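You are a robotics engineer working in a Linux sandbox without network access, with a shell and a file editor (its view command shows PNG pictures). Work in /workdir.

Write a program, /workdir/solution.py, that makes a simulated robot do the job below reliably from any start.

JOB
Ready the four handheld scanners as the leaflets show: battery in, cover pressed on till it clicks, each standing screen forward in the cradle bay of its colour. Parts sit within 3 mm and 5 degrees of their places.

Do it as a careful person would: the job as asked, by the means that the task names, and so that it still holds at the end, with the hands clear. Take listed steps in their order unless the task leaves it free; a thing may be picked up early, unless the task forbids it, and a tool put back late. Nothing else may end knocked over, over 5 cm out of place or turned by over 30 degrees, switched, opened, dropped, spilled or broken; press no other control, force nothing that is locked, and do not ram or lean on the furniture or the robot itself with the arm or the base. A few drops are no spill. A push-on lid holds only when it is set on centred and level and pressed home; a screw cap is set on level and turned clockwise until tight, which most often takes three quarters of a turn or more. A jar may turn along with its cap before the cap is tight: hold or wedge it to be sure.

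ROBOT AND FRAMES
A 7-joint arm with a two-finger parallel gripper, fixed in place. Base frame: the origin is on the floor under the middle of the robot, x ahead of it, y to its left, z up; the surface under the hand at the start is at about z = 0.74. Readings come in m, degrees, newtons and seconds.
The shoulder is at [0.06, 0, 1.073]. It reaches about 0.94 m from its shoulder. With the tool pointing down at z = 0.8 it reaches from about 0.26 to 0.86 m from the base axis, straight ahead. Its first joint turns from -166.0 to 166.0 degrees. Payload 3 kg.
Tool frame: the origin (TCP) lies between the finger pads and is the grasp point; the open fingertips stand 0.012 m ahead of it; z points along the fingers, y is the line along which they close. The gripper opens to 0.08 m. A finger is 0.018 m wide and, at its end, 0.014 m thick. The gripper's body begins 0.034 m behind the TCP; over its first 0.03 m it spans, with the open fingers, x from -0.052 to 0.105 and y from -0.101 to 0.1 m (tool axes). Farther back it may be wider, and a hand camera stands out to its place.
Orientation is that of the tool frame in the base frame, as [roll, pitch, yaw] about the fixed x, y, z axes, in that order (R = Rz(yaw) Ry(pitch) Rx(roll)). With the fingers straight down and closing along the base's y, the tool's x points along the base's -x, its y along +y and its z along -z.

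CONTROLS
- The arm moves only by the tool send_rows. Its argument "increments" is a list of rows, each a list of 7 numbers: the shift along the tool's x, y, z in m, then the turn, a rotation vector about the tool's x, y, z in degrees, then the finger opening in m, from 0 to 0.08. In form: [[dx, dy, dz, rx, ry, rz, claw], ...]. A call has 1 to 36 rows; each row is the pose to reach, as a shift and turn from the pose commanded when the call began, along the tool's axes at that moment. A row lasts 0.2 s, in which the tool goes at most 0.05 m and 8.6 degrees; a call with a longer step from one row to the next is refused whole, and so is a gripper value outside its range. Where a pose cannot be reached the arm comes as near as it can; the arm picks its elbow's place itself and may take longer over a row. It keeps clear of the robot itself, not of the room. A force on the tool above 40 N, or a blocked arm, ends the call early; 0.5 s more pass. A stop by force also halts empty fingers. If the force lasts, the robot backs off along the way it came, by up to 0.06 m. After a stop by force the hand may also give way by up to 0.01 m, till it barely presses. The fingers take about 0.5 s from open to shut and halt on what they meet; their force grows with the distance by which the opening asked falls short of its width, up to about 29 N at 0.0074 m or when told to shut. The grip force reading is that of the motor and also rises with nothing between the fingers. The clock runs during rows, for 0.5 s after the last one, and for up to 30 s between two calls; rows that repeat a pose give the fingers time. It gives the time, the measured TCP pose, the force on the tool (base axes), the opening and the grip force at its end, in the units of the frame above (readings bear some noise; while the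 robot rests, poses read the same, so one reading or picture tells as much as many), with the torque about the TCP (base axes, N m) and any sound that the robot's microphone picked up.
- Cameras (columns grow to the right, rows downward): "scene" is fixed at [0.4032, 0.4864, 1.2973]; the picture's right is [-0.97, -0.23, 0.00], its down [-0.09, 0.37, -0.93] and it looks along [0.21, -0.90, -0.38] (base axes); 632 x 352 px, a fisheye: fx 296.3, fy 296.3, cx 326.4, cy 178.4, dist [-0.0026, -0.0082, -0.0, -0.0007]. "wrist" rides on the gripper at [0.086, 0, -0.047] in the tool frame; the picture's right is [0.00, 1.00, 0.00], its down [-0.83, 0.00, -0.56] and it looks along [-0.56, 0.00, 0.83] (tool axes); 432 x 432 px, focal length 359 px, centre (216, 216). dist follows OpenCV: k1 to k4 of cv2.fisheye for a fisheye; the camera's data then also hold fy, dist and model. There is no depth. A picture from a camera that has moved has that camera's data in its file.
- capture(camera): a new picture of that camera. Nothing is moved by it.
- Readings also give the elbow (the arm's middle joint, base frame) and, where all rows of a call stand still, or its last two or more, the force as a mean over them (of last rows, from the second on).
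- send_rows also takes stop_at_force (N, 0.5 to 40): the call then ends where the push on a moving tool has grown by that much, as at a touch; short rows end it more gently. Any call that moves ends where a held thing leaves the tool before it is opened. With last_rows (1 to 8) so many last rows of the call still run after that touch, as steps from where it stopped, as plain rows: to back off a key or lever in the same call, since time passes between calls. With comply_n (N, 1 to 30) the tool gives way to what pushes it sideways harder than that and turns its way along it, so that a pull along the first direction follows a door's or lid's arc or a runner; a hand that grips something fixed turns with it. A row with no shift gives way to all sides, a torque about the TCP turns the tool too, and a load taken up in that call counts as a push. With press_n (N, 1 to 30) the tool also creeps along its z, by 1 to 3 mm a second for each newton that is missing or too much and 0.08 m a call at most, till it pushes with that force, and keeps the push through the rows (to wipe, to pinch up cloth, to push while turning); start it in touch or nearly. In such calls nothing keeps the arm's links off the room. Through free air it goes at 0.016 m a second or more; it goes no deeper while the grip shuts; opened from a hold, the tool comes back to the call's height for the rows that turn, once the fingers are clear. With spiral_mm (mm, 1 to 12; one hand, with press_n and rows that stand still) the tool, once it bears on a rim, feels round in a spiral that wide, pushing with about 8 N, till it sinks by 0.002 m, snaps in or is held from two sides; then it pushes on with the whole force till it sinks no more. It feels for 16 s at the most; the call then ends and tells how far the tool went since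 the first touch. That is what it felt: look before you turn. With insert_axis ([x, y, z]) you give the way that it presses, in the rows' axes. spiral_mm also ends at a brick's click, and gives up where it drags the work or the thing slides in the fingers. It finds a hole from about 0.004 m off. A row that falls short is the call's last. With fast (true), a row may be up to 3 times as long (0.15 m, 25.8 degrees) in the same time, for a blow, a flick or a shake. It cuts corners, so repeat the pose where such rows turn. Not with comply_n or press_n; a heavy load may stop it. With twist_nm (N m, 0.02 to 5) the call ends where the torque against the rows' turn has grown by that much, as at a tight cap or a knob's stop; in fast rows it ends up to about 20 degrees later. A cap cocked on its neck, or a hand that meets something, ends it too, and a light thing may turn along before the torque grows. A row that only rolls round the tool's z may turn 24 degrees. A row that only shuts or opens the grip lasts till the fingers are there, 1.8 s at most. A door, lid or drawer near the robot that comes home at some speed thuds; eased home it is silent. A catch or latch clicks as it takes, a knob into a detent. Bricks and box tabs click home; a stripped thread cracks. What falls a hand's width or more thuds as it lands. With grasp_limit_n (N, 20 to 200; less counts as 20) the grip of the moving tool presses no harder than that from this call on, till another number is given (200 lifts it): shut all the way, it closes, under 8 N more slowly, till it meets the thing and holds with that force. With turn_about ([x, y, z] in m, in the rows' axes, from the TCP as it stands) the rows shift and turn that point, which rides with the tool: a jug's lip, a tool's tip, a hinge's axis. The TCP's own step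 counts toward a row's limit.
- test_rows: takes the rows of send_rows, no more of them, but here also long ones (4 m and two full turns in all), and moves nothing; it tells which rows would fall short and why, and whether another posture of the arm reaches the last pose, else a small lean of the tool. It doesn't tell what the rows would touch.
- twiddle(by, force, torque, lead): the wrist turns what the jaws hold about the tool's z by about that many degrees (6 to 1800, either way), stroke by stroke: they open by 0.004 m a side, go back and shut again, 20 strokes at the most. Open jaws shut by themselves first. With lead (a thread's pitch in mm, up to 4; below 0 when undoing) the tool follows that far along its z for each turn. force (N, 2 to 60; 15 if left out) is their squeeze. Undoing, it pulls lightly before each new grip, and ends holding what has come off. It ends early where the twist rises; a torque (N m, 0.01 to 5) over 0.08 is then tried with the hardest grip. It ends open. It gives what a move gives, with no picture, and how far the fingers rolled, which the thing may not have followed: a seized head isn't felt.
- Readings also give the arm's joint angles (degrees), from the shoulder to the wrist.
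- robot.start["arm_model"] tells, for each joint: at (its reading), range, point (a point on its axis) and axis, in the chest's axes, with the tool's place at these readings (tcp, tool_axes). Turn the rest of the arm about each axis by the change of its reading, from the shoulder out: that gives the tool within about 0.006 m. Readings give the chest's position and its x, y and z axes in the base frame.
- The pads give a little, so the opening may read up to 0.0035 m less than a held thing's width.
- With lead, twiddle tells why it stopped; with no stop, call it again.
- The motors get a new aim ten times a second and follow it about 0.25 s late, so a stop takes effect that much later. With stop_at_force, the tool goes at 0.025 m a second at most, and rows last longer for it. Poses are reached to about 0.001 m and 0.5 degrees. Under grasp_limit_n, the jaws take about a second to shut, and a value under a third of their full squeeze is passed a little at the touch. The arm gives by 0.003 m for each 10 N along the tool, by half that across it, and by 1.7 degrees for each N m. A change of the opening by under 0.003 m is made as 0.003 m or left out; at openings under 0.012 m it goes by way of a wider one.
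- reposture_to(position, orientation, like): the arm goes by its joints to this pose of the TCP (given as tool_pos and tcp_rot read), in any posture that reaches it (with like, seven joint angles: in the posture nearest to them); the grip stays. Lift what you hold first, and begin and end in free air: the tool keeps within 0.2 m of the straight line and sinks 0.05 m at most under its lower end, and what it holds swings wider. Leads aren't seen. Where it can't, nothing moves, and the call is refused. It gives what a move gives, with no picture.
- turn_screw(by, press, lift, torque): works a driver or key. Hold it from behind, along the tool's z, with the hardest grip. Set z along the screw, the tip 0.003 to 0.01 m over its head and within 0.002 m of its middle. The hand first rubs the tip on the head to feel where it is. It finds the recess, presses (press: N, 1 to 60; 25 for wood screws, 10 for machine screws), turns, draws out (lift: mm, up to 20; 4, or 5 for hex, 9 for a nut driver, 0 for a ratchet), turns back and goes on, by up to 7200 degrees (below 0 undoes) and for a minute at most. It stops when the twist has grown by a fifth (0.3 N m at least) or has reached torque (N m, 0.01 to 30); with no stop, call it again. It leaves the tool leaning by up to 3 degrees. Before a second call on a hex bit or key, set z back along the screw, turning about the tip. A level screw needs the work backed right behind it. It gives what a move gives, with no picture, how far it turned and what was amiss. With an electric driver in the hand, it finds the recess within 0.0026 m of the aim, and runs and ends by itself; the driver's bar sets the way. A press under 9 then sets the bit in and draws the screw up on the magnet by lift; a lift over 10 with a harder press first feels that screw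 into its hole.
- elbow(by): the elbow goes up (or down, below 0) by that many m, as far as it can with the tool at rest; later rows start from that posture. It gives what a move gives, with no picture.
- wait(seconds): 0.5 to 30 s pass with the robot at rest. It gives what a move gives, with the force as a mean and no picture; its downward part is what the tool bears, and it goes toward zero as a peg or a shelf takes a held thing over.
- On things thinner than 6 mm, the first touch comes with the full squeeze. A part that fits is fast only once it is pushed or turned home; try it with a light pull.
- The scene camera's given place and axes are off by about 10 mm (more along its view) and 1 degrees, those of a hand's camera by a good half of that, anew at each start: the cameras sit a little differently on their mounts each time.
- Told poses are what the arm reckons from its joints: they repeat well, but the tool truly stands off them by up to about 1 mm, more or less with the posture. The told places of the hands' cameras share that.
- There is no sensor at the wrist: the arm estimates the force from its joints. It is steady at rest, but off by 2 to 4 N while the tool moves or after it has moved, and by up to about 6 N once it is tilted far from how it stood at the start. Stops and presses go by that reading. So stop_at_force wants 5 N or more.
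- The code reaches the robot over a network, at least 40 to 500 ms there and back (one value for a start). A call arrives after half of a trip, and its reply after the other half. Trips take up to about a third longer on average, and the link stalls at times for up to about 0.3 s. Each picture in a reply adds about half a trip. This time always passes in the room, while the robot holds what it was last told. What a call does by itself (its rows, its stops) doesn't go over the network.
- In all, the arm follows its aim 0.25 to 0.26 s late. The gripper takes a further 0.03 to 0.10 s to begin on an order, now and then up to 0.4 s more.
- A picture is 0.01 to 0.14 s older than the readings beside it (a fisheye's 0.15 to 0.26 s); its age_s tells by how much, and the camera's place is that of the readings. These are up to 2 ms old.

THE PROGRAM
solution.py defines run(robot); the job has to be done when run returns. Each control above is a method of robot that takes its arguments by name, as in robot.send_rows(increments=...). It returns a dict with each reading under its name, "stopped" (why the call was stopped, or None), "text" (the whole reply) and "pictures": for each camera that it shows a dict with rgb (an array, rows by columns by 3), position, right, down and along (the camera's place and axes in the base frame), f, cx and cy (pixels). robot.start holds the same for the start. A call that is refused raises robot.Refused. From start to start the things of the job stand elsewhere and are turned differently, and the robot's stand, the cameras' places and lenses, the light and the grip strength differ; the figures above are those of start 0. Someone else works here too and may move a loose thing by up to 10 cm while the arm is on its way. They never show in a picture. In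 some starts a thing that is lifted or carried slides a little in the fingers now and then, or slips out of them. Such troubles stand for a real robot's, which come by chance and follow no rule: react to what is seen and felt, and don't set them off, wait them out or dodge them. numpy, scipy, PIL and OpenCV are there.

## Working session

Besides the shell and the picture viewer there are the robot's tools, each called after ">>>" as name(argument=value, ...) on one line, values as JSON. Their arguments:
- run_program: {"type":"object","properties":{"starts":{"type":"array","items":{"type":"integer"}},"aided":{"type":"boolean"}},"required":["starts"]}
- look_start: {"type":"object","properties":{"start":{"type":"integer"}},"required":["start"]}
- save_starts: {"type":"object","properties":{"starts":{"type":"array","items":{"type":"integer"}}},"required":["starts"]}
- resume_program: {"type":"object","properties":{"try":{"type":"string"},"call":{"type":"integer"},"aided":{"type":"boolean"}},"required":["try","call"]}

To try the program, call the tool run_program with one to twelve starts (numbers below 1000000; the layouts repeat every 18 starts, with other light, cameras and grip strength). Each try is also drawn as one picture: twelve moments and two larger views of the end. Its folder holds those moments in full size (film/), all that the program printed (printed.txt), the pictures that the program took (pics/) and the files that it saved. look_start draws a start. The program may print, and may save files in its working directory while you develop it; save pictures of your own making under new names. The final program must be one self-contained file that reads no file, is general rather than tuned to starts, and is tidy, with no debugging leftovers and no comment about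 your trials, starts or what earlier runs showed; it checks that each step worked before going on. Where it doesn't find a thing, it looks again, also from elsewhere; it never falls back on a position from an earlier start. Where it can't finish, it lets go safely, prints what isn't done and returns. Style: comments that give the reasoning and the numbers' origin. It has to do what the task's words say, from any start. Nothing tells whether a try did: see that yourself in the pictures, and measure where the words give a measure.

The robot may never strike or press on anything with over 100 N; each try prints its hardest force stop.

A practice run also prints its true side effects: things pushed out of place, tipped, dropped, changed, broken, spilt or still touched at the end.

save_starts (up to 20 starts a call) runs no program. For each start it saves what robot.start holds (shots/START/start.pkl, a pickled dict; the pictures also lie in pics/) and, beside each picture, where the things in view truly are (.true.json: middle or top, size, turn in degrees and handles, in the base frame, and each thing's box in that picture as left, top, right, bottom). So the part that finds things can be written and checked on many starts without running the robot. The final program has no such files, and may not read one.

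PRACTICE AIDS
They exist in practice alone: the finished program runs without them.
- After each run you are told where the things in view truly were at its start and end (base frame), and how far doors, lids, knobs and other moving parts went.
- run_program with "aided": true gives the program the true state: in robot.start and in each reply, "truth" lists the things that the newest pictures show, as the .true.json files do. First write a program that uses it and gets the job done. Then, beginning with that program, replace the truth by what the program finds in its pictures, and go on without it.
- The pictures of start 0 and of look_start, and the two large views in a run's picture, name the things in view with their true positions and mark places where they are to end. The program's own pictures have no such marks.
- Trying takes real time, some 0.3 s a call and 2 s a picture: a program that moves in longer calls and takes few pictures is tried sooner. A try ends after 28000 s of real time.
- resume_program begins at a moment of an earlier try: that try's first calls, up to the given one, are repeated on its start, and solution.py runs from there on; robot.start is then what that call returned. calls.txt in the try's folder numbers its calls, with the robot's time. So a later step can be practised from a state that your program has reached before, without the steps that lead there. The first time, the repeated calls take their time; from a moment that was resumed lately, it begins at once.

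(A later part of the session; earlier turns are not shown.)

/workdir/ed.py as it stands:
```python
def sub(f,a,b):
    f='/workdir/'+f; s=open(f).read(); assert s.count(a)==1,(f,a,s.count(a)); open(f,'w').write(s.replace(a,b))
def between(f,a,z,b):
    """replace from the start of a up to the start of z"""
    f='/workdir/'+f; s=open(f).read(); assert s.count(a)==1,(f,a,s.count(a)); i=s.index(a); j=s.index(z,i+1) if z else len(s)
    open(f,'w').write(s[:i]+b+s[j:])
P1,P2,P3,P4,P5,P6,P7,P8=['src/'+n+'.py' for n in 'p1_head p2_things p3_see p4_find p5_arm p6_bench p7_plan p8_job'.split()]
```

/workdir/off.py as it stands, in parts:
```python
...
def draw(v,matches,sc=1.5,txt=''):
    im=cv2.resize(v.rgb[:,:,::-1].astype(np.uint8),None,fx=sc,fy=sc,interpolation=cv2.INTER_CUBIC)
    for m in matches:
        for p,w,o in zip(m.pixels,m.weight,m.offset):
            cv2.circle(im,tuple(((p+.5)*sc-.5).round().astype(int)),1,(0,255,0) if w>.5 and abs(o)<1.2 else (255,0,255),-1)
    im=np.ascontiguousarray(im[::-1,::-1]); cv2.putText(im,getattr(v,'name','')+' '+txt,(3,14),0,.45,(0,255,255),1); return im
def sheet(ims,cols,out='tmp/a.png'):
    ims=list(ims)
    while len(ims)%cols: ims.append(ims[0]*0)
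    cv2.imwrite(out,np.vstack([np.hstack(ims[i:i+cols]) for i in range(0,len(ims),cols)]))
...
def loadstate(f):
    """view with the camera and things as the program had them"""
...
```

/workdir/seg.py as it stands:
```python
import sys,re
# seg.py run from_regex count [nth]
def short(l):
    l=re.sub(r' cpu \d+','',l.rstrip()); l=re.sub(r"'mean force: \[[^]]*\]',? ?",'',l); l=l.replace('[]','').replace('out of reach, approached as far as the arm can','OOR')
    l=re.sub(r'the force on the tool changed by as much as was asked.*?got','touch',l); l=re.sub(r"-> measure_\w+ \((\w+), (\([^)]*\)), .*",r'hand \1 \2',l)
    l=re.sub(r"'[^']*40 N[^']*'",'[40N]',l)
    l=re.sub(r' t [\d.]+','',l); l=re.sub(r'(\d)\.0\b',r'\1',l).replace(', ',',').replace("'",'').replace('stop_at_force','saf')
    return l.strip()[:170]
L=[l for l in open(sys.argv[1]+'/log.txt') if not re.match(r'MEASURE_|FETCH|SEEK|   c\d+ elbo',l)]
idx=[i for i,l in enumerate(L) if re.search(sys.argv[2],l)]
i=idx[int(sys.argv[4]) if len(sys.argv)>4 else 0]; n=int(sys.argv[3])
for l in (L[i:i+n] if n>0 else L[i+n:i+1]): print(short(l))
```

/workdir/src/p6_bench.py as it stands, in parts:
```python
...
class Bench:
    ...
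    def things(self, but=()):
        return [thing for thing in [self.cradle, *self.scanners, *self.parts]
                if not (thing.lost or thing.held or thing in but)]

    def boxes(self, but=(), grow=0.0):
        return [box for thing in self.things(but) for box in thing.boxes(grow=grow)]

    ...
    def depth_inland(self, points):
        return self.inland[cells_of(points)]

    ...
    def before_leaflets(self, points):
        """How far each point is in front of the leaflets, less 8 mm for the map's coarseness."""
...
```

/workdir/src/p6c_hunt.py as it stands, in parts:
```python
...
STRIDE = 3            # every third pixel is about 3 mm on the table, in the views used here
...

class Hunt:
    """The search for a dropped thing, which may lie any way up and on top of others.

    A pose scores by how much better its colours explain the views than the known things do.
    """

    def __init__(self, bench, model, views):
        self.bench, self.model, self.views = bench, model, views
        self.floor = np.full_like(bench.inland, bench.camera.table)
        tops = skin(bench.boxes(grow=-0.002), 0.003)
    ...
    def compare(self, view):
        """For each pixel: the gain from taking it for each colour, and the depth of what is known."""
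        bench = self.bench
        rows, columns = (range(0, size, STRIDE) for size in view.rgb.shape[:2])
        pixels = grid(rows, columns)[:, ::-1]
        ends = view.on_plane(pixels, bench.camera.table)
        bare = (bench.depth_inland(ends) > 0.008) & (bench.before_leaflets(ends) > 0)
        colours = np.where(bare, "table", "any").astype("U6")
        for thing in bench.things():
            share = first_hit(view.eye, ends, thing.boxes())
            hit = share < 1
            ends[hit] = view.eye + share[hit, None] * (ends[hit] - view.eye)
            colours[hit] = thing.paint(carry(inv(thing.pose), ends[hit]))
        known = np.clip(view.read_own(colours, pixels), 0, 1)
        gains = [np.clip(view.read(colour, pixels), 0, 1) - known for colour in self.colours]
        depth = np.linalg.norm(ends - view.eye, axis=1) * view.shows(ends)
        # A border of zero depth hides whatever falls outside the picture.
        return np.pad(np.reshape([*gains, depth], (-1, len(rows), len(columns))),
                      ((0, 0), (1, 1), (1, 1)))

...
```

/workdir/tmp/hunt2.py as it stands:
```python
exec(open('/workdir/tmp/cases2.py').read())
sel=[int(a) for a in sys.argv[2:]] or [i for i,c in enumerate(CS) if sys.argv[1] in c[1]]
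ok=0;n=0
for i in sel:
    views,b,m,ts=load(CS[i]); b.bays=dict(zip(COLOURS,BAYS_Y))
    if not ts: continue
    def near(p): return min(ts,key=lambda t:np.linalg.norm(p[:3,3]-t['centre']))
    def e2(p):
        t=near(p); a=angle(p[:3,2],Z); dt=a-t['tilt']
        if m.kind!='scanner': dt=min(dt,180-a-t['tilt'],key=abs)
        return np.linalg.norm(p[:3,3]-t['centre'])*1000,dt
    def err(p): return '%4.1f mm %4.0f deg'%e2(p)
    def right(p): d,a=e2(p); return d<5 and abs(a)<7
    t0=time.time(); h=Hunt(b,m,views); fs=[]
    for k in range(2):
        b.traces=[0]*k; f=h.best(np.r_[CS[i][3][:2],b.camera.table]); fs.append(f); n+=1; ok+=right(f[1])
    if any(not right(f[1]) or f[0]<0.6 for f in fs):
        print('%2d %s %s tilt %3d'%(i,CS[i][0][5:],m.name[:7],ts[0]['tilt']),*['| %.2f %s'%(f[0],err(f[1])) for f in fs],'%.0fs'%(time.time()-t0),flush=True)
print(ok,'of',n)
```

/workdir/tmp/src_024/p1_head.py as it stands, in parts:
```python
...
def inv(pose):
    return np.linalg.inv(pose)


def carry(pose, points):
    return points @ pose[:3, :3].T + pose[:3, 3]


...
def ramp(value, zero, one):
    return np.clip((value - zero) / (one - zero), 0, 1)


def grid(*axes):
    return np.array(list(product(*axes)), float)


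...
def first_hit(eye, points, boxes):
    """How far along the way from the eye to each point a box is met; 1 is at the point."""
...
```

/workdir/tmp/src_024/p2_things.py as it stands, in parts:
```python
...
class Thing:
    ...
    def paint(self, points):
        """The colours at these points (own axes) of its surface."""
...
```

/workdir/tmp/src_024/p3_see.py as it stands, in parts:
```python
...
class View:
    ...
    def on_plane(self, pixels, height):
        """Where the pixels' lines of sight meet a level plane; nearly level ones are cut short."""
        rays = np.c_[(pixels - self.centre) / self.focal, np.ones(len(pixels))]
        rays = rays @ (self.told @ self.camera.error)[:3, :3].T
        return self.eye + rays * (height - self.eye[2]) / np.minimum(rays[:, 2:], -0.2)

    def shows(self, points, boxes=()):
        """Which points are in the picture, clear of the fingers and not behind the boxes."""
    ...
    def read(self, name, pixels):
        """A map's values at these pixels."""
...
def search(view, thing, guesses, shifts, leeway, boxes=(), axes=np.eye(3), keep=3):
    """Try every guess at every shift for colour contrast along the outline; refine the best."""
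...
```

```bash
cd /workdir; cat > tmp/var.py <<'E'
import os
V=os.environ.get('V','')
def compare(self, view):
    bench = self.bench
    rows, columns = (range(0, size, STRIDE) for size in view.rgb.shape[:2])
    pixels = grid(rows, columns)[:, ::-1]
    ends = view.on_plane(pixels, bench.camera.table)
    bare = (bench.depth_inland(ends) > 0.008) & (bench.before_leaflets(ends) > 0)
    colours = np.where(bare, "table", "any").astype("U6")
    for thing in bench.things():
        share = first_hit(view.eye, ends, thing.boxes())
        hit = share < 1
        ends[hit] = view.eye + share[hit, None] * (ends[hit] - view.eye)
        colours[hit] = thing.paint(carry(inv(thing.pose), ends[hit]))
    light=view.read('light',pixels)
    def lik(c):
        x=np.clip(view.read(c,pixels),0,1)
        if 'k' in V and c=='black': x=x*ramp(light,-0.4,-0.9)
        if 'w' in V and c=='white': x=np.maximum(x,view.read('table',pixels)*ramp(light,-0.2,-0.5))
        if 'W' in V and c=='white': x=np.maximum(np.clip(x*1.5,0,1),view.read('table',pixels)*ramp(light,-0.2,-0.5))
        return x
    known=np.zeros(len(pixels))
    for c in set(colours): known[colours==c]=lik(c)[colours==c]
    gains = [lik(colour) - known for colour in self.colours]
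    if 'a' in V: gains=[g*(colours!='any') for g in gains]
    if 'c' in V: gains=[np.maximum(g,-0.4) for g in gains]
    if 'h' in V: gains=[np.maximum(g,g/2) for g in gains]
    depth = np.linalg.norm(ends - view.eye, axis=1) * view.shows(ends)
    return np.pad(np.reshape([*gains, depth], (-1, len(rows), len(columns))), ((0, 0), (1, 1), (1, 1)))
Hunt.compare=compare
E
sed -i "1a exec(open('/workdir/tmp/var.py').read())" tmp/hunt2.py
export OMP_NUM_THREADS=1
(for v in _ a ac aw; do echo == $v; V=$v python3 tmp/hunt2.py x 64 132 146; done > tmp/o1.txt 2>&1 & for v in ak akw akW akWh; do echo == $v; V=$v python3 tmp/hunt2.py x 64 132 146; done > tmp/o2.txt 2>&1; wait); cat tmp/o1.txt tmp/o2.txt
```

```text
== _
64 019_start8 white s tilt 160 | 0.33 138.3 mm   14 deg | 0.60 11.1 mm   -0 deg 6s
132 024_start19 white s tilt  90 | 0.35  4.9 mm   -0 deg | 0.20 100.9 mm   10 deg 4s
146 024_start29 white s tilt 180 | 0.13 33.2 mm  -89 deg | 0.13 33.2 mm  -89 deg 4s
1 of 6
== a
64 019_start8 white s tilt 160 | 0.36 139.9 mm   14 deg | 0.29 138.5 mm -160 deg 6s
132 024_start19 white s tilt  90 | 0.25 221.5 mm  -29 deg | 0.32  7.7 mm   -4 deg 5s
146 024_start29 white s tilt 180 | 0.40 33.0 mm   -2 deg | 0.40 33.0 mm   -2 deg 6s
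0 of 6
== ac
64 019_start8 white s tilt 160 | 0.35 139.9 mm   14 deg | 0.28 138.5 mm -160 deg 6s
132 024_start19 white s tilt  90 | 0.17 23.4 mm  -40 deg | 0.19 21.9 mm  -41 deg 6s
2 of 6
== aw
64 019_start8 white s tilt 160 | 0.28 138.5 mm -160 deg | 0.29 115.7 mm   14 deg 6s
132 024_start19 white s tilt  90 | 0.72  0.8 mm   -0 deg | 0.24 13.7 mm    1 deg 6s
146 024_start29 white s tilt 180 | 0.40 32.9 mm   -2 deg | 0.42  8.7 mm -173 deg 6s
1 of 6
== ak
64 019_start8 white s tilt 160 | 0.28 138.4 mm -160 deg | 0.93  1.7 mm   -0 deg 5s
132 024_start19 white s tilt  90 | 0.29 196.1 mm   -4 deg | 0.22 211.5 mm   15 deg 5s
146 024_start29 white s tilt 180 | 0.76  1.3 mm   -1 deg | 0.44 10.2 mm   -2 deg 6s
2 of 6
== akw
64 019_start8 white s tilt 160 | 0.35 138.7 mm   14 deg | 0.20 28.3 mm -100 deg 6s
4 of 6
== akW
146 024_start29 white s tilt 180 | 0.55  1.1 mm   -1 deg | 0.76  1.3 mm   -1 deg 5s
6 of 6
== akWh
132 024_start19 white s tilt  90 | 0.26 17.5 mm  -38 deg | 0.18 21.4 mm  -29 deg 6s
4 of 6
```

```bash
cd /workdir; export OMP_NUM_THREADS=1
(V=_ python3 tmp/hunt2.py r > tmp/o1.txt 2>&1 & V=akW python3 tmp/hunt2.py r > tmp/o2.txt 2>&1; wait); cat tmp/o1.txt tmp/o2.txt
```

```text
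Still running in the background as job /tmp/bash_jobs.1000/26523660a34c (pid 8946).
```

```bash
cd /workdir; cat tmp/o1.txt; echo; cat tmp/o2.txt
```

```text
19 019_start12 battery tilt   0 | 0.73  2.2 mm    1 deg | 0.60  6.2 mm   31 deg 4s
25 019_start13 cover tilt  33 | 0.28 247.3 mm    8 deg | 0.25 224.7 mm   20 deg 4s
40 019_start16 white s tilt 148 | 0.25 183.2 mm  -81 deg | 0.84  1.6 mm    1 deg 6s
46 019_start2 yellow  tilt  90 | 0.56  1.9 mm   -0 deg | 0.56  1.9 mm   -0 deg 5s
64 019_start8 white s tilt 160 | 0.33 138.3 mm   14 deg | 0.60 11.1 mm   -0 deg 6s
72 022_start0 battery tilt   0 | 0.92  2.4 mm    1 deg | 0.66  7.2 mm   30 deg 6s
94 022_start7 battery tilt   9 | 0.63  5.9 mm   23 deg | 0.63  5.9 mm   23 deg 4s
129 024_start19 battery tilt   0 | 0.94  2.1 mm    9 deg | 0.95  1.4 mm    0 deg 4s
132 024_start19 white s tilt  90 | 0.35  4.9 mm   -0 deg | 0.20 100.9 mm   10 deg 4s
146 024_start29 white s tilt 180 | 0.13 33.2 mm  -89 deg | 0.13 33.2 mm  -89 deg 5s
150 024_start30 battery tilt   0 | 0.56 14.2 mm   27 deg | 0.54  8.2 mm   31 deg 5s
309 of 324

 7 019_start1 battery tilt   0 | 0.86  1.2 mm    2 deg | 0.86  1.0 mm    8 deg 4s
25 019_start13 cover tilt  33 | 0.29 228.1 mm  -22 deg | 0.20 238.4 mm   29 deg 4s
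46 019_start2 yellow  tilt  90 | 0.56  1.9 mm   -0 deg | 0.56  1.9 mm   -0 deg 5s
62 019_start8 cover tilt 180 | 1.00  2.2 mm   -0 deg | 0.50 239.7 mm  -35 deg 4s
72 022_start0 battery tilt   0 | 0.91  2.4 mm    0 deg | 0.92  3.3 mm    9 deg 4s
76 022_start10 battery tilt   0 | 0.72  4.7 mm   20 deg | 0.78  2.7 mm    2 deg 5s
94 022_start7 battery tilt   9 | 0.63  5.9 mm   23 deg | 0.64  5.9 mm   23 deg 5s
129 024_start19 battery tilt   0 | 0.94  2.1 mm    8 deg | 0.95  1.4 mm    0 deg 4s
146 024_start29 white s tilt 180 | 0.55  1.1 mm   -1 deg | 0.76  1.3 mm   -1 deg 6s
150 024_start30 battery tilt   0 | 0.74  3.1 mm    2 deg | 0.54  8.1 mm   31 deg 5s
314 of 324
```

```bash
cd /workdir; cat > tmp/e.py <<'E'
exec(open('/workdir/ed.py').read())
PH='src/p6c_hunt.py'
sub(PH,'''class Hunt:
''','''def likeness(view, colour, pixels):
    """How well each pixel passes for the colour, from 0 to 1."""
    value, light = np.clip(view.read(colour, pixels), 0, 1), view.read("light", pixels)
    if colour == "black":         # it is under half as bright as the table; shaded white is not
        return value * ramp(light, -0.4, -0.9)
    if colour == "white":         # in deep shade it looks just like the table in shade
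        return np.clip(1.5 * value, view.read("table", pixels) * ramp(light, -0.2, -0.5), 1)
    return value


class Hunt:
''')
between(PH,'        known = np.clip(view.read_own','        depth = np.linalg.norm(ends','''        known = sum(likeness(view, colour, pixels) * (colours == colour) for colour in set(colours))
        gains = [(likeness(view, colour, pixels) - known) * (colours != "any")
                 for colour in self.colours]
''')
sub(PH,'"""For each pixel: the gain from taking it for each colour, and the depth of what is known."""','"""For each pixel: the gain from taking it for each colour, and how far off it is known."""')
E
python3 tmp/e.py; sed -i "2d" tmp/hunt2.py; head -3 tmp/hunt2.py; python3 tmp/hunt2.py x 64 132 146; for s in 0 20 22 30; do echo == $s; grep -E '^!!' runs/024_start$s/log.txt | cut -c1-90; done
```

```text
exec(open('/workdir/tmp/cases2.py').read())
sel=[int(a) for a in sys.argv[2:]] or [i for i,c in enumerate(CS) if sys.argv[1] in c[1]]
ok=0;n=0
146 024_start29 white s tilt 180 | 0.55  1.1 mm   -1 deg | 0.76  1.3 mm   -1 deg 6s
6 of 6
== 0
!! INJECT drop battery 8 of 10
!! SETBACK the battery slipped out of the fingers
!! SETBACK the fingers did not get the yellow scanner
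!! SETBACK the fingers did not get the yellow scanner
!! SETBACK the fingers did not get the yellow scanner
!! SETBACK the fingers did not get the yellow scanner
!! INJECT drop red scanner 10 of 15
!! SETBACK the red scanner slipped out of the fingers
!! INJECT drop red scanner 5 of 12
!! SETBACK the red scanner slipped out of the fingers
== 20
!! INJECT drop battery 6 of 24
!! SETBACK the battery slipped out of the fingers
!! SETBACK the fingers did not get the battery
!! INJECT drop red scanner 2 of 13
!! SETBACK the red scanner slipped out of the fingers
!! INJECT drop red scanner 3 of 7
!! SETBACK the red scanner slipped out of the fingers
!! SETBACK the white scanner cannot be made out in the fingers
== 22
!! SETBACK the red scanner slipped out of the fingers
!! INJECT drop red scanner 4 of 9
!! SETBACK the red scanner slipped out of the fingers
!! INJECT drop battery 2 of 9
!! SETBACK the battery slipped out of the fingers
!! SETBACK there is no way to take the battery
!! SETBACK the battery slipped out of the fingers
!! SETBACK there is no way to take the battery
!! SETBACK the battery slipped out of the fingers
!! SETBACK there is no way to take the battery
!! SETBACK the battery slipped out of the fingers
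!! INJECT drop cover 2 of 12
!! SETBACK the cover slipped out of the fingers
!! INJECT drop yellow scanner 5 of 12
!! SETBACK the yellow scanner slipped out of the fingers
== 30
!! INJECT drop battery 3 of 3
!! SETBACK the battery slipped out of the fingers
!! INJECT drop cover 6 of 6
!! SETBACK the cover slipped out of the fingers
!! SETBACK the cover is no longer where it was
!! SETBACK the fingers met something beside the cover
!! SETBACK the cover is no longer where it was
!! SETBACK the green scanner is no longer where it was
!! INJECT drop green scanner 1 of 12
!! SETBACK the green scanner slipped out of the fingers
!! INJECT drop green scanner 6 of 12
!! SETBACK the green scanner slipped out of the fingers
```

```bash
cd /workdir; python3 seg.py runs/024_start0 'did not get the yellow' -22 0; echo ....; python3 seg.py runs/024_start0 'did not get the yellow' 45 3
```

```text
c53 send 14  [441.7,76.7,1024.9] F [-0.1,1.6,1.3] o 0 22.5 q [37,-22,-25,145,-9,63,8]
LOOK v019 c54
c56 send 14  [515.1,12.2,1025.5] F [-1.4,1.7,1.6] o 0 22.2 q [44,-15,-39,139,-21,57,-68]
LOOK v020 c57
c59 send 17  [600.2,95.2,1025.2] F [0,1.6,0] o 0 22.5 q [56,-1,-46,128,-2,44,-170]
LOOK v021 c60
fit contradicted white scanner q 0.74 seen 1.00 d ([-0.5,0,-0.6],[0,0,-0.2]) (T,white han,[0.6,0.6,0.4],84,0)
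fit contradicted white scanner q 0.74 seen 1.00 d ([-0,-0,-0.6],[0,0,0]) (T,white han,[0.6,0.6,0.4],84,0)
-> seek
FIT yellow scanner battery
SHIFT yellow scanner
REACH_FOR yellow scanner
SET_DOWN
c62 send 9  [540.4,64.2,837.2] F [-1.2,1.8,0.2] o 0.0799 0 q [49,19,-38,139,26,28,-183]
LOOK v022 c63
fit contradicted battery q 0.82 seen 1.00 d ([0.1,0,-0.8],[0,0.4,-0]) (T,blue batt,[1.2,0.2,1],-84,90)
c64 send 2  [539.3,64.2,837.2] F [-1,1.9,0.7] o 0.0728 0.1 q [49,19,-38,140,26,28,-183]
c65 send 17 {saf: 7} [540.1,63.6,757.1] F [-0.3,2.4,-0.7] o 0.0728 0.1 q [39,32,-25,135,40,20,-193]
-> lower [0.4,-0.1,-0.3] [-0.12,-0]
-> reach_for ([0.484,7.565,0.757,164.758,0],(0.07325463429847028),(0.0554))
c66 send 2  [540.1,63.6,757] F [-0.3,2.4,-0.3] o 0.0596 29.4 q [39,32,-25,135,40,20,-193]
c67 send 2  [540.1,63.7,757] F [-0.5,2.4,0.1] o 0.0737 0 q [40,32,-26,135,41,20,-194]
!! SETBACK the fingers did not get the yellow scanner
....
!! SETBACK the fingers did not get the yellow scanner
INSPECT
c131 send 13  [539.3,65.4,981.2] F [-1,0.7,0.1] o 0.0737 0.1 q [37,-4,-29,138,-3,46,-162]
c133 send 24  [500.8,118.2,1010.9] F [-2.2,0.9,0.5] o 0.0737 0.1 q [31,-9,-16,136,-2,58,8]
c134 send 14  [481.6,138.5,1025.5] F [-2,1.9,-0.3] o 0.0737 0.1 q [28,-14,-12,141,6,54,80]
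LOOK v038 c135
c136 send 14  [434,53.3,1025.1] F [-0.2,1.9,-0.5] o 0.0737 0 q [31,-24,-22,147,-10,63,8]
LOOK v039 c137
c139 send 14  [503.7,-15.8,1025.1] F [-0.7,3.1,0.2] o 0.0737 0.1 q [37,-17,-35,140,-21,57,-68]
LOOK v040 c140
c142 send 17  [593.8,62.3,1024.7] F [-1.2,2.8,0.6] o 0.0737 0.1 q [21,-2,-14,131,-3,44,-169]
LOOK v041 c143
fit in_berth yellow scanner q 0.00 seen 0.00 d ([0,0,0],[0,0,0]) (T,red handh,[90,-87,79.7],150,0)
fit in_berth yellow scanner q 0.00 seen 0.07 d ([0,0,0],[0,0,0]) (T,red handh,[90,-87,79.7],150,0)
fit in_berth yellow scanner q 0.00 seen 0.00 d ([0,0,0],[0,0,0]) (T,red handh,[90,-87,79.7],150,0)
fit in_berth yellow scanner q 0.00 seen 0.00 d ([0,0,0],[0,0,0]) (T,red handh,[90,-87,79.7],150,0)
-> seek
FIT red scanner battery
SET_DOWN
REACH_FOR battery
SET_DOWN
c144 send 17  [573.7,396.5,842.3] F [0.5,0.2,0.4] o 0.0796 0 q [47,35,-10,104,8,41,-52]
LOOK v042 c145
face battery upright (T,blue batt,[0.4,0.6,1.4],175,0)
c146 send 2  [573.7,396.5,842.3] F [0.5,0.1,0.5] o 0.0517 0.2 q [47,35,-10,104,8,41,-52]
c147 send 17 {saf: 7} [574.3,397.2,762.7] F [-0.6,2.1,-0.8] o 0.0517 0.1 q [46,44,-8,102,10,34,-54]
-> lower [-0.1,0.6,0.3] [0.18,0.2]
-> reach_for ([0.649,37.633,0.762,47.183,0],(0.052),(0.038))
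c148 send 2  [574.3,397.2,762.7] F [-0.4,2.1,-0.9] o 0.0372 29.3 q [46,44,-8,102,10,34,-54]
c149 send 4  [574.1,397.2,820.6] F [-0.8,2.3,-1.9] o 0.0372 29.5 q [46,38,-9,104,9,39,-53]
LINE_UP red scanner battery
c150 send 8  [689.3,315.8,818.3] F [-1.4,2.2,0.9] o 0.0372 28.8 q [39,47,-15,88,15,46,-42]
LOOK v043 c151
hand True ([0.1,-0,13.7],[-180,0,-180])
fit measure_scanner red scanner q 0.84 seen 0.57 d ([-1.2,0.1,0.6],[0,0,-0.1]) (T,red handh,[0.4,0.9,1.6],150,0)
c152 send 3  [690.1,316.7,796] F [-1.2,0.9,-0.2] o 0.0372 29.5 q [38,49,-14,88,15,45,-42]
c153 send 8 {saf: 7} [690,317.3,779.1] F [-1.9,0.8,0.5] o 0.0372 28.6 q [38,51,-14,87,16,44,-42]
-> lower [0.4,0.5,1.4] [0.05,0.2]
LOOK v044 c154
fit measure_scanner red scanner q 0.86 seen 0.50 d ([-0.1,0.2,0.1],[0,0,-0]) (T,red handh,[0.6,0.8,1.6],150,0)
c155 send 2  [690,317.4,779.1] F [-1.9,0.8,-0.4] o 0.0502 0.1 q [38,51,-14,87,16,44,-42]
c156 send 4  [689.8,317.2,859.5] F [-0.3,0.4,-0.4] o 0.0502 0.1 q [39,43,-15,89,13,50,-41]
CHECK_SEAT red scanner battery
LOOK v045 c157
fit measure_scanner red scanner q 0.85 seen 0.93 d ([0.2,-0.2,-0.2],[0,0,0]) (T,red handh,[0.3,0.7,1.4],150,0)
```

```bash
cd /workdir; cat > tmp/v.py <<'E'
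exec(open('/workdir/off.py').read())
ims=[]
for r,ns in (('runs/024_start0',(19,21,22,39)),):
    for n in ns:
        v,b=loadstate(r+'/v%03d.pkl'%n); ims.append(draw(v,[],1.0))
sheet(ims,4)
for t in v.truth: 
    if 'yellow h' in t['name'] or 'blue' in t['name']: print({k:x for k,x in t.items() if k!='box'})
E
python3 tmp/v.py
```

```text
{'name': 'yellow handheld scanner', 'centre': [0.512, 0.064, 0.752], 'size': [0.056, 0.15, 0.024], 'yaw': -88.0, 'tilt': 0, 'foot_top_z': [0.74, 0.764]}
{'name': 'blue battery', 'centre': [0.507, 0.487, 0.748], 'size': [0.038, 0.058, 0.017], 'yaw': -6.0, 'tilt': 0, 'foot_top_z': [0.74, 0.757]}
{'name': 'blue battery', 'centre': [0.664, 0.45, 0.748], 'size': [0.038, 0.058, 0.017], 'yaw': 92.0, 'tilt': 0, 'foot_top_z': [0.74, 0.757]}
{'name': 'blue battery', 'centre': [0.497, 0.111, 0.759], 'size': [0.038, 0.058, 0.017], 'yaw': -84.0, 'tilt': 90, 'foot_top_z': [0.74, 0.778]}
{'name': 'blue battery', 'centre': [0.574, 0.396, 0.748], 'size': [0.038, 0.058, 0.017], 'yaw': 175.0, 'tilt': 0, 'foot_top_z': [0.74, 0.757]}
```

View /workdir/tmp/a.png

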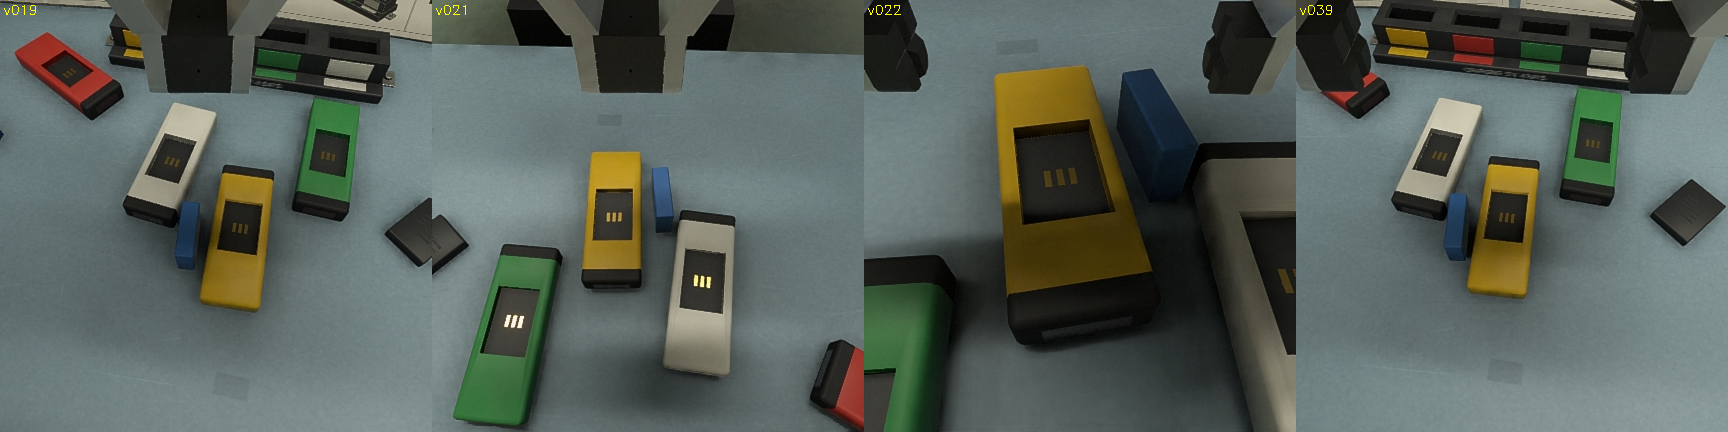

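```bash
cd /workdir; python3 seg.py runs/024_start20 'cannot be made out' -22 0; echo ....; python3 seg.py runs/024_start22 'battery slipped' -12 1;  echo ....; python3 seg.py runs/024_start22 'battery slipped' -12 2; echo ....; python3 seg.py runs/024_start22 'battery slipped' -12 3
```

```text
fit in_berth green scanner q 0.97 seen 0.83 d ([0.8,-0.5,-0.2],[0.3,0.2,0.2]) (T,green han,[-0.1,0.5,1.7],135,90)
-> seek
DOCK white scanner
SET_DOWN
RAISE_UP white scanner
REACH_FOR white scanner
SET_DOWN
c369 send 15  [344.2,553.6,834.1] F [2.7,-3.1,-0.6] o 0.0798 0 q [93,37,-32,110,29,41,77]
LOOK v096 c370
c371 send 2  [344.2,553.6,834.1] F [2.6,-3.1,-0.7] o 0.0698 0.1 q [93,37,-32,110,29,41,77]
c372 send 17 {saf: 7} [343.8,553.2,754.6] F [0.7,-1.9,0.9] o 0.0698 0.1 q [88,46,-25,107,33,34,74]
-> lower [0,-0.4,0] [-0.07,0]
-> reach_for ([0.622,62.86,0.755,-94.992,0],(0.0694),(0.0554))
c373 send 2  [343.6,553.1,754.4] F [0.1,-2,0.7] o 0.0559 40 q [88,46,-26,107,33,34,74]
c374 send 2  [343.6,553.1,754.4] F [0.6,-1.2,0.1] o 0.0589 0 q [88,46,-25,107,33,34,74]
c375 send 2  [343.6,553.1,754.4] F [0.5,-1.2,0.1] o 0.0562 5 q [88,46,-25,107,33,34,74]
c376 send 2  [343.6,553.1,754.5] F [0.5,-1.1,0.1] o 0.0592 0.1 q [88,46,-25,107,33,34,74]
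c377 send 2  [343.6,553.1,754.4] F [0.8,-1.1,0.3] o 0.0562 11.6 q [88,46,-25,107,33,34,74]
c378 send 19  [401.7,517.5,883.8] F [0.9,-3.4,-4.3] o 0.0559 11.8 q [114,47,-56,109,5,46,95]
LOOK v097 c379
?? HELD white scanner truly off by [-70.6,-0.1,-49] tilt 25 vs 63
fit measure_hang white scanner q 0.09 seen 0.85 d ([-2.6,0.1,0.2],[-0.2,0.6,0.4]) (T,white han,[-25.5,15.4,-82.3],58,25)
!! SETBACK the white scanner cannot be made out in the fingers
....
REACH_FOR battery
SET_DOWN
c171 send 5  [162.5,485.6,869.4] F [-0.4,-0.3,2] o 0.0796 0.1 q [93,12,-15,138,6,30,-4]
c173 send 6  [162.1,485.5,838.8] F [0.8,1.4,1] o 0.0796 0.1 q [82,16,0,149,19,-5,-15]
LOOK v049 c174
fit contradicted red scanner q 0.72 seen 0.78 d ([-2.6,1.5,1.3],[0,-0,-0]) (T,red handh,[-1.1,-0.1,1.5],-30,0)
c175 send 2  [162.5,484.8,838.9] F [0.7,1.3,1] o 0.0516 0.2 q [81,16,1,149,19,-5,-15]
c176 send 17 {saf: 7} [168.3,512.1,763.9] F [0.6,-0.2,0.4] o 0.0516 0.2 q [76,32,5,140,17,-12,-15]
-> lower [0.1,-0.2,-0.1] [-0.01,-0.2]
-> reach_for ([0.524,78.076,0.764,-0.161,20],(0.052),(0.038))
c177 send 2  [168.4,512.1,764] F [0.5,-0.1,0.4] o 0.0374 32.7 q [76,32,5,140,17,-12,-15]
c178 send 4  [168.7,511.8,822.3] F [-0.6,0,0.1] o 0 25.4 q [81,22,0,143,18,-5,-14] [stopped in row 4: the held thing left the tool; the commanded pose is now the measured
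!! SETBACK the battery slipped out of the fingers
....
REACH_FOR battery
SET_DOWN
c225 send 16  [164.2,489.4,904.6] F [-0.5,-1.7,-1] o 0.08 0.1 q [118,10,-40,137,10,36,-7]
c228 send 8  [164.5,489.2,874.7] F [1.5,0.7,-1.4] o 0.08 0 q [38,22,52,146,62,-23,-60]
LOOK v061 c229
fit contradicted red scanner q 0.63 seen 1.00 d ([-1.3,-0.1,1.5],[-0,0,-0]) (T,red handh,[-1.1,0.4,1.7],-30,0)
c230 send 2  [163.6,490.3,874.7] F [1.6,0.6,-1.3] o 0.052 0 q [39,22,52,145,63,-23,-61]
c231 send 17 {saf: 7} [171.7,529.2,805.2] F [-0.7,-1.3,1.2] o 0.052 0.2 q [48,37,40,137,50,-29,-54]
-> lower [-0.3,-0.2,-0.4] [0.05,0.1]
-> reach_for ([0.541,78.051,0.806,-0.603,30],(0.052),(0.038))
c232 send 2  [171.7,529.1,805.2] F [-0.7,-1.1,1.2] o 0.0374 32.7 q [48,37,40,137,50,-29,-54]
c233 send 4  [171.4,529.3,863] F [0.3,0.2,-1.7] o 0 23.5 q [55,24,35,138,62,-18,-59] [stopped in row 4: the held thing left the tool; the commanded pose is now the measur
!! SETBACK the battery slipped out of the fingers
....
SET_DOWN
c299 send 5  [94.6,495,869.1] F [-0.1,-2,-0.4] o 0.0796 0.1 q [95,12,-8,138,3,30,-2]
c301 send 6  [93.7,495.4,839.1] F [-0.4,-1.2,0.5] o 0.0796 0 q [88,16,0,149,10,-6,-8]
LOOK v076 c302
c303 send 2  [93.7,495.4,839.1] F [-0.4,-1.2,0.4] o 0.0516 0.1 q [88,16,0,149,10,-6,-8]
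c304 send 17 {saf: 7} [96.1,522.4,764] F [0.5,1.7,-1.5] o 0.0516 0 q [84,32,3,140,9,-12,-8]
-> lower [-0.1,-0,-0] [0.1,-0.2]
-> reach_for ([0.524,86.031,0.764,-0.268,20],(0.052),(0.038))
c305 send 2  [96.3,522.4,764] F [0.4,1.4,-1.3] o 0.0374 32.9 q [84,32,3,140,9,-12,-8]
c306 send 4  [96.7,522.1,821.8] F [2.3,-2,0.8] o 0.0374 32.9 q [87,22,1,144,10,-5,-8]
SET_DOWN
c307 send 18  [120.3,431.3,844.5] F [-3.3,-1,0.1] o 0 24.5 q [90,46,-9,93,4,111,-4] [stopped in row 16: the held thing left the tool; the commanded pose is now the measur
!! SETBACK the battery slipped out of the fingers
```

```bash
cd /workdir; cat > tmp/pinch.py <<'E'
import glob,re,pickle,numpy as np,collections
rows=[]
for r in sorted(glob.glob('runs/02[0-9]_*')+glob.glob('runs/01[78]_*')):
    try: ls=open(r+'/log.txt').read().split('\n')
    except: continue
    for i,l in enumerate(ls):
        if l.startswith('RAISE_UP'):
            j=next((k for k in range(i,len(ls)) if '-> reach_for' in ls[k] or 'SETBACK' in ls[k]),None)
            if j is None or 'SETBACK' in ls[j]: continue
            fs=[];k=j+1
            while re.match(r'   c\d+ send 2 ',ls[k]): fs.append(tuple(map(float,re.search(r' o ([\d.]+) ([\d.-]+)',ls[k]).groups()))); k+=1
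            nxt=next((x for x in ls[k:k+12] if '-> measure_hang' in x or 'SETBACK' in x),'')
            m=re.search(r'\[([-\d., ]+)\], \[([-\d., ]+)\]',nxt)
            after=re.search(r' o ([\d.]+) ([\d.-]+)',ls[k])
            rows.append((r[5:],fs[0][1],[f for o,f in fs[2::2]],after and float(after.group(2)),m.group(0) if m else nxt[:70]))
print(len(rows))
print(collections.Counter(int(r[2][-1]) for r in rows if r[2]).most_common())
for r in rows:
    if r[2] and (r[2][-1]>9 or 'SETB' in r[4]): print(r)
E
python3 tmp/pinch.py; python3 seg.py runs/024_start20 'cannot be made out' 32 0
```

```text
278
[(5, 82), (6, 76), (7, 72), (8, 36), (9, 7), (11, 3), (12, 1), (10, 1)]
('017_start16', 43.5, [5.3, 9.5], 8.4, '[9.0, -1.6, 57.6], [-106.8, 88.5, 74.5]')
('017_start20', 40.8, [4.9, 8.0], 0.1, '!! SETBACK the green scanner slipped out of the fingers')
('017_start23', 32.0, [3.8, 9.9], 6.4, '[26.2, 0.9, 55.5], [0.7, 72.3, -179.0]')
('017_start23', 32.4, [4.0, 9.5], 7.2, '[10.8, 0.2, 57.5], [4.8, 88.2, -174.5]')
('017_start7', 23.2, [2.9, 4.8, 4.9, 6.4], 6.4, '!! SETBACK the white scanner cannot be made out in the fingers')
('017_start7', 23.0, [2.4, 4.2, 5.0, 6.3], 7.2, '!! SETBACK the white scanner cannot be made out in the fingers')
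('017_start7', 23.0, [2.5, 4.4, 4.6, 7.3], 6.6, '!! SETBACK the white scanner cannot be made out in the fingers')
('018_start13', 24.0, [2.6, 2.5, 5.1, 4.8, 4.6, 7.6], 0.1, '!! SETBACK the yellow scanner slipped out of the fingers')
('020_start37', 24.3, [3.3, 4.9, 4.7, 5.0, 5.0, 7.3], 0.1, '!! SETBACK the red scanner slipped out of the fingers')
('020_start42', 30.9, [9.2], 6.4, '[14.4, 0.8, 59.1], [-3.4, 83.3, 175.9]')
('021_start2', 44.3, [5.2, 8.9], 0.0, '!! SETBACK the white scanner slipped out of the fingers')
('022_start5', 33.1, [3.8, 6.3], 0.1, '!! SETBACK the white scanner slipped out of the fingers')
('023_start13', 23.7, [2.6, 2.2, 5.2, 5.0, 5.0, 4.5, 7.7], 0.1, '!! SETBACK the red scanner slipped out of the fingers')
('023_start16', 44.0, [4.6, 9.8], 8.2, '[13.9, 0.3, 57.2], [0.9, 83.8, -179.0]')
('024_start20', 39.7, [5.1, 11.7], 8.4, '[6.7, 0.2, 60.0], [6.3, 88.9, -173.5]')
('024_start20', 40.0, [5.0, 11.6], 11.8, '!! SETBACK the white scanner cannot be made out in the fingers')
('024_start20', 40.2, [4.9, 12.8], 7.8, '[10.7, -0.3, 56.3], [15.5, 89.3, -164.6]')
('024_start29', 36.6, [4.6, 10.8], 6.7, '[0.8, 0.5, 59.2], [177.5, 87.4, -2.6]')
('024_start29', 37.0, [4.8, 11.3], 7.0, '[1.4, 0.7, 58.4], [178.2, 85.1, -1.9]')
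!! SETBACK the white scanner cannot be made out in the fingers
c380 send 2  [401.6,518,883.4] F [-0.8,-3.4,-3.2] o 0.0558 40.2 q [114,47,-56,110,5,46,95]
RECOVER
c381 send 2  [401.6,517.9,883.4] F [-0.8,-3.4,-3.2] o 0.0558 40 q [114,47,-56,110,5,46,95]
-> seek
DOCK white scanner
SET_DOWN
c382 send 11  [461.2,369.1,905.2] F [-0.3,-2.4,-2.9] o 0.0558 39.5 q [117,38,-67,129,1,37,93]
LOOK v098 c383
?? HELD white scanner truly off by [-70.1,-0.2,-48.9] tilt 25 vs 63
c384 send 10  [555.5,324.2,905.3] F [-0.2,-3.3,-2.7] o 0.0558 39.6 q [93,30,-58,134,-10,6,62]
LOOK v099 c385
?? HELD white scanner truly off by [-70.3,-0,-48.4] tilt 25 vs 63
c386 send 11  [565.6,341.1,905.8] F [-0.1,-2.6,-2.8] o 0.0558 39.9 q [35,20,-5,134,-22,-9,20]
LOOK v100 c387
?? HELD white scanner truly off by [-70,-0.2,-48.2] tilt 25 vs 63
c388 send 24  [473.7,279.7,811.1] F [0.3,-1.5,-2.7] o 0.0558 39.8 q [25,20,5,144,-22,2,17]
c389 send 5  [467,274.3,785.1] F [-0.2,-1.9,-2.9] o 0.0558 39.9 q [22,24,9,141,-19,9,14]
c390 send 16 {saf: 15} [465.4,273.1,758.5] F [-0.3,-3.4,4.2] o 0.0558 39.6 q [21,28,10,137,-18,14,13]
-> lower [0.8,0.2,2.4] [0.3,1.2]
c391 send 2  [465.9,273.3,758.8] F [0.9,-1,-0.9] o 0.0678 0.1 q [21,28,10,137,-18,15,13]
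c392 send 4  [465,272.2,838.4] F [1.6,-2,-2.6] o 0.0678 0.1 q [16,15,17,140,-11,24,7]
LOOK v101 c393
RAISE_UP white scanner
REACH_FOR white scanner
SET_DOWN
c394 send 4  [466,273.8,835] F [0,-2,-1] o 0.0798 0 q [16,16,17,139,-11,25,8]
LOOK v102 c395
c396 send 2  [466,273.8,835] F [0,-2,-1.1] o 0.0698 0.1 q [16,16,17,139,-11,25,8]
c397 send 18 {saf: 7} [465.2,273.5,754.3] F [0.8,-2,1.6] o 0.0698 0 q [21,29,10,136,-18,16,13]
-> lower [-0.4,-0.2,-0.3] [0.31,0.1]
-> reach_for ([0.489,34.012,0.755,-0.018,0],(0.0694),(0.0554))
```

```bash
cd /workdir; python3 seg.py runs/024_start30 'cover slipped' 110 0 | grep -v -E '^(SET_DOWN|c[0-9]+ send [0-9]+  )' | cut -c1-150
```

```text
!! SETBACK the cover slipped out of the fingers
RECOVER
INSPECT
LOOK v053 c182
LOOK v054 c184
LOOK v055 c187
LOOK v056 c190
fit contradicted yellow scanner q 0.64 seen 1.00 d ([-3,0.9,-0.2],[0,0,0.3]) (T,yellow ha,[0.4,-1.8,0.1],-96,0)
fit contradicted yellow scanner q 0.68 seen 1.00 d ([-2.2,3,0.1],[0,0,0.1]) (T,yellow ha,[1.3,0.1,0.4],-96,0)
fit contradicted yellow scanner q 0.68 seen 1.00 d ([-3.9,3.8,-0.1],[0,0,0.1]) (T,yellow ha,[-0.2,1.2,0.3],-96,0)
fit contradicted yellow scanner q 0.63 seen 1.00 d ([-4.7,2.1,0.6],[0,0,0.1]) (T,yellow ha,[-1.1,-0.4,0.9],-96,0)
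fit contradicted red scanner q 0.93 seen 0.87 d ([2.3,1.9,-0.9],[0,0,0.3]) (T,red handh,[-2.2,-0,-0.6],90,0)
fit contradicted green scanner q 0.88 seen 0.88 d ([-3.5,-2.8,0.9],[0,0,-0.1]) (T,green han,[3.8,2.5,1.3],73,0)
fit in_berth yellow scanner q 0.00 seen 0.00 d ([0,0,0],[0,0,0]) (T,blue batt,[158.7,2.5,67.1],90,0)
fit in_berth yellow scanner q 0.00 seen 0.16 d ([0,0,0],[0,0,0]) (T,blue batt,[158.7,2.5,67.1],90,0)
fit in_berth yellow scanner q 0.00 seen 0.28 d ([0,0,0],[0,0,0]) (T,blue batt,[158.7,2.5,67.1],90,0)
fit in_berth yellow scanner q 0.00 seen 0.00 d ([0,0,0],[0,0,0]) (T,blue batt,[158.7,2.5,67.1],90,0)
fit contradicted cover q 1.00 seen 1.00 d ([-1.2,1.3,-2.5],[-0.9,-0.2,-0.2]) (T,black bat,[0.2,-1.5,-0.4],86,8)
-> seek
SHIFT cover
REACH_FOR cover
LOOK v057 c193
c195 send 17 {saf: 7} [547.1,11.7,782.8] F [1.4,0.2,-1.1] o 0.06 0 q [27,26,-22,137,28,20,-196]
-> lower [0.1,0.6,0.4] [-0.09,-0.2]
-> reach_for ([0.487,1.311,0.782,175.682,0],(0.06),(0.046))
LOOK v058 c200
c201 send 24 {saf: 7} [551.4,-86.1,765.4] F [1.8,-2.2,0.6] o 0.0458 26.1 q [-6,28,-2,140,8,3,-186]
c202 send 7 {saf: 7} [551.4,-86,754.9] F [1.1,-1,-0.3] o 0.0458 25.9 q [-7,30,-2,140,8,2,-186]
-> lower [0.3,0.6,1.3] [0.07,0.06]
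LOOK v059 c205
FIT yellow scanner cover
REACH_FOR cover
LOOK v060 c207
face cover upright (T,black bat,[-0.1,1,0.8],79,0)
c209 send 18 {saf: 7} [553.1,-85.9,754.5] F [0.1,1.4,-0.9] o 0.0598 0.1 q [-5,30,-4,134,7,16,-184]
-> lower [0.2,0.1,-0.3] [-0.17,-0]
-> reach_for ([0.5,-9.901,0.755,179.274,0],(0.06),(0.046))
LINE_UP yellow scanner cover
LOOK v061 c213
hand True ([1.1,-0.5,7.5],[180,0,180])
fit measure_scanner yellow scanner q 0.75 seen 0.50 d ([-0.3,1.2,-0.1],[0,0,0.2]) (T,yellow ha,[1.2,0.3,0.2],-96,0)
c215 send 7 {saf: 7} [538.8,12.5,779.3] F [0.8,1,-0.1] o 0.0458 25.6 q [5,23,-3,140,3,17,-175] ["stopped in row 7: touch"]
-> lower [0.1,-0.1,3.1] [-0.07,0]
LOOK v062 c216
fit measure_scanner yellow scanner q 0.86 seen 0.30 d ([-0.9,0.1,-0.4],[0,0,0.2]) (T,yellow ha,[1.3,-0.5,-0.2],-96,0)
c217 send 7 {press_n: 16} [539,12.5,778.1] F [-4.5,-1.9,14.9] o 0.0458 26 q [5,24,-3,140,3,17,-175] [heard: snap]
CHECK_SEAT yellow scanner cover
LOOK v063 c221
fit measure_scanner yellow scanner q 0.82 seen 0.70 d ([-0.6,0.4,0.9],[-0,-0,-0]) (T,yellow ha,[0.7,-0.1,0.7],-96,0)
fit check_seat cover q 0.98 seen 1.00 d ([-1.1,-0.1,-1],[0.1,-1.4,0.6]) (T,black bat,[-0.7,0.6,0.2],85,0)
-> seek
FIT red scanner cover
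REACH_FOR cover
LOOK v064 c223
fit contradicted cover q 0.23 seen 1.00 d ([2.9,1,-0.3],[0,0,-0.1]) (T,black bat,[6.7,-5.1,0.5],-36,0)
!! SETBACK the cover is no longer where it was
RECOVER
-> seek
FIT red scanner cover
REACH_FOR cover
LOOK v065 c227
face cover upright (T,black bat,[-0.9,0.6,0.8],-36,0)
c229 send 18 {saf: 7} [573.3,-236.8,755] F [0.8,-0.4,-2.1] o 0.0598 0.1 q [-12,36,-11,121,16,24,-90]
-> lower [0.2,-0.4,0.2] [-0.1,-0]
-> reach_for ([0.565,-24.741,0.755,78.944,0],(0.06),(0.046))
LINE_UP red scanner cover
LOOK v066 c233
hand True ([1,0.9,8.3],[-180,0,-180])
fit measure_scanner red scanner q 0.84 seen 0.48 d ([-1.7,-0.2,0],[0,0,-0.1]) (T,red handh,[-0.5,0.2,0.4],90,0)
c235 send 7 {saf: 7} [620.6,179.8,780] F [1.1,-0.4,0.7] o 0.0458 25.7 q [36,36,-17,117,20,30,4] ["stopped in row 7: touch"]
-> lower [-0.1,0.5,2.9] [0.02,-0.1]
LOOK v067 c236
```

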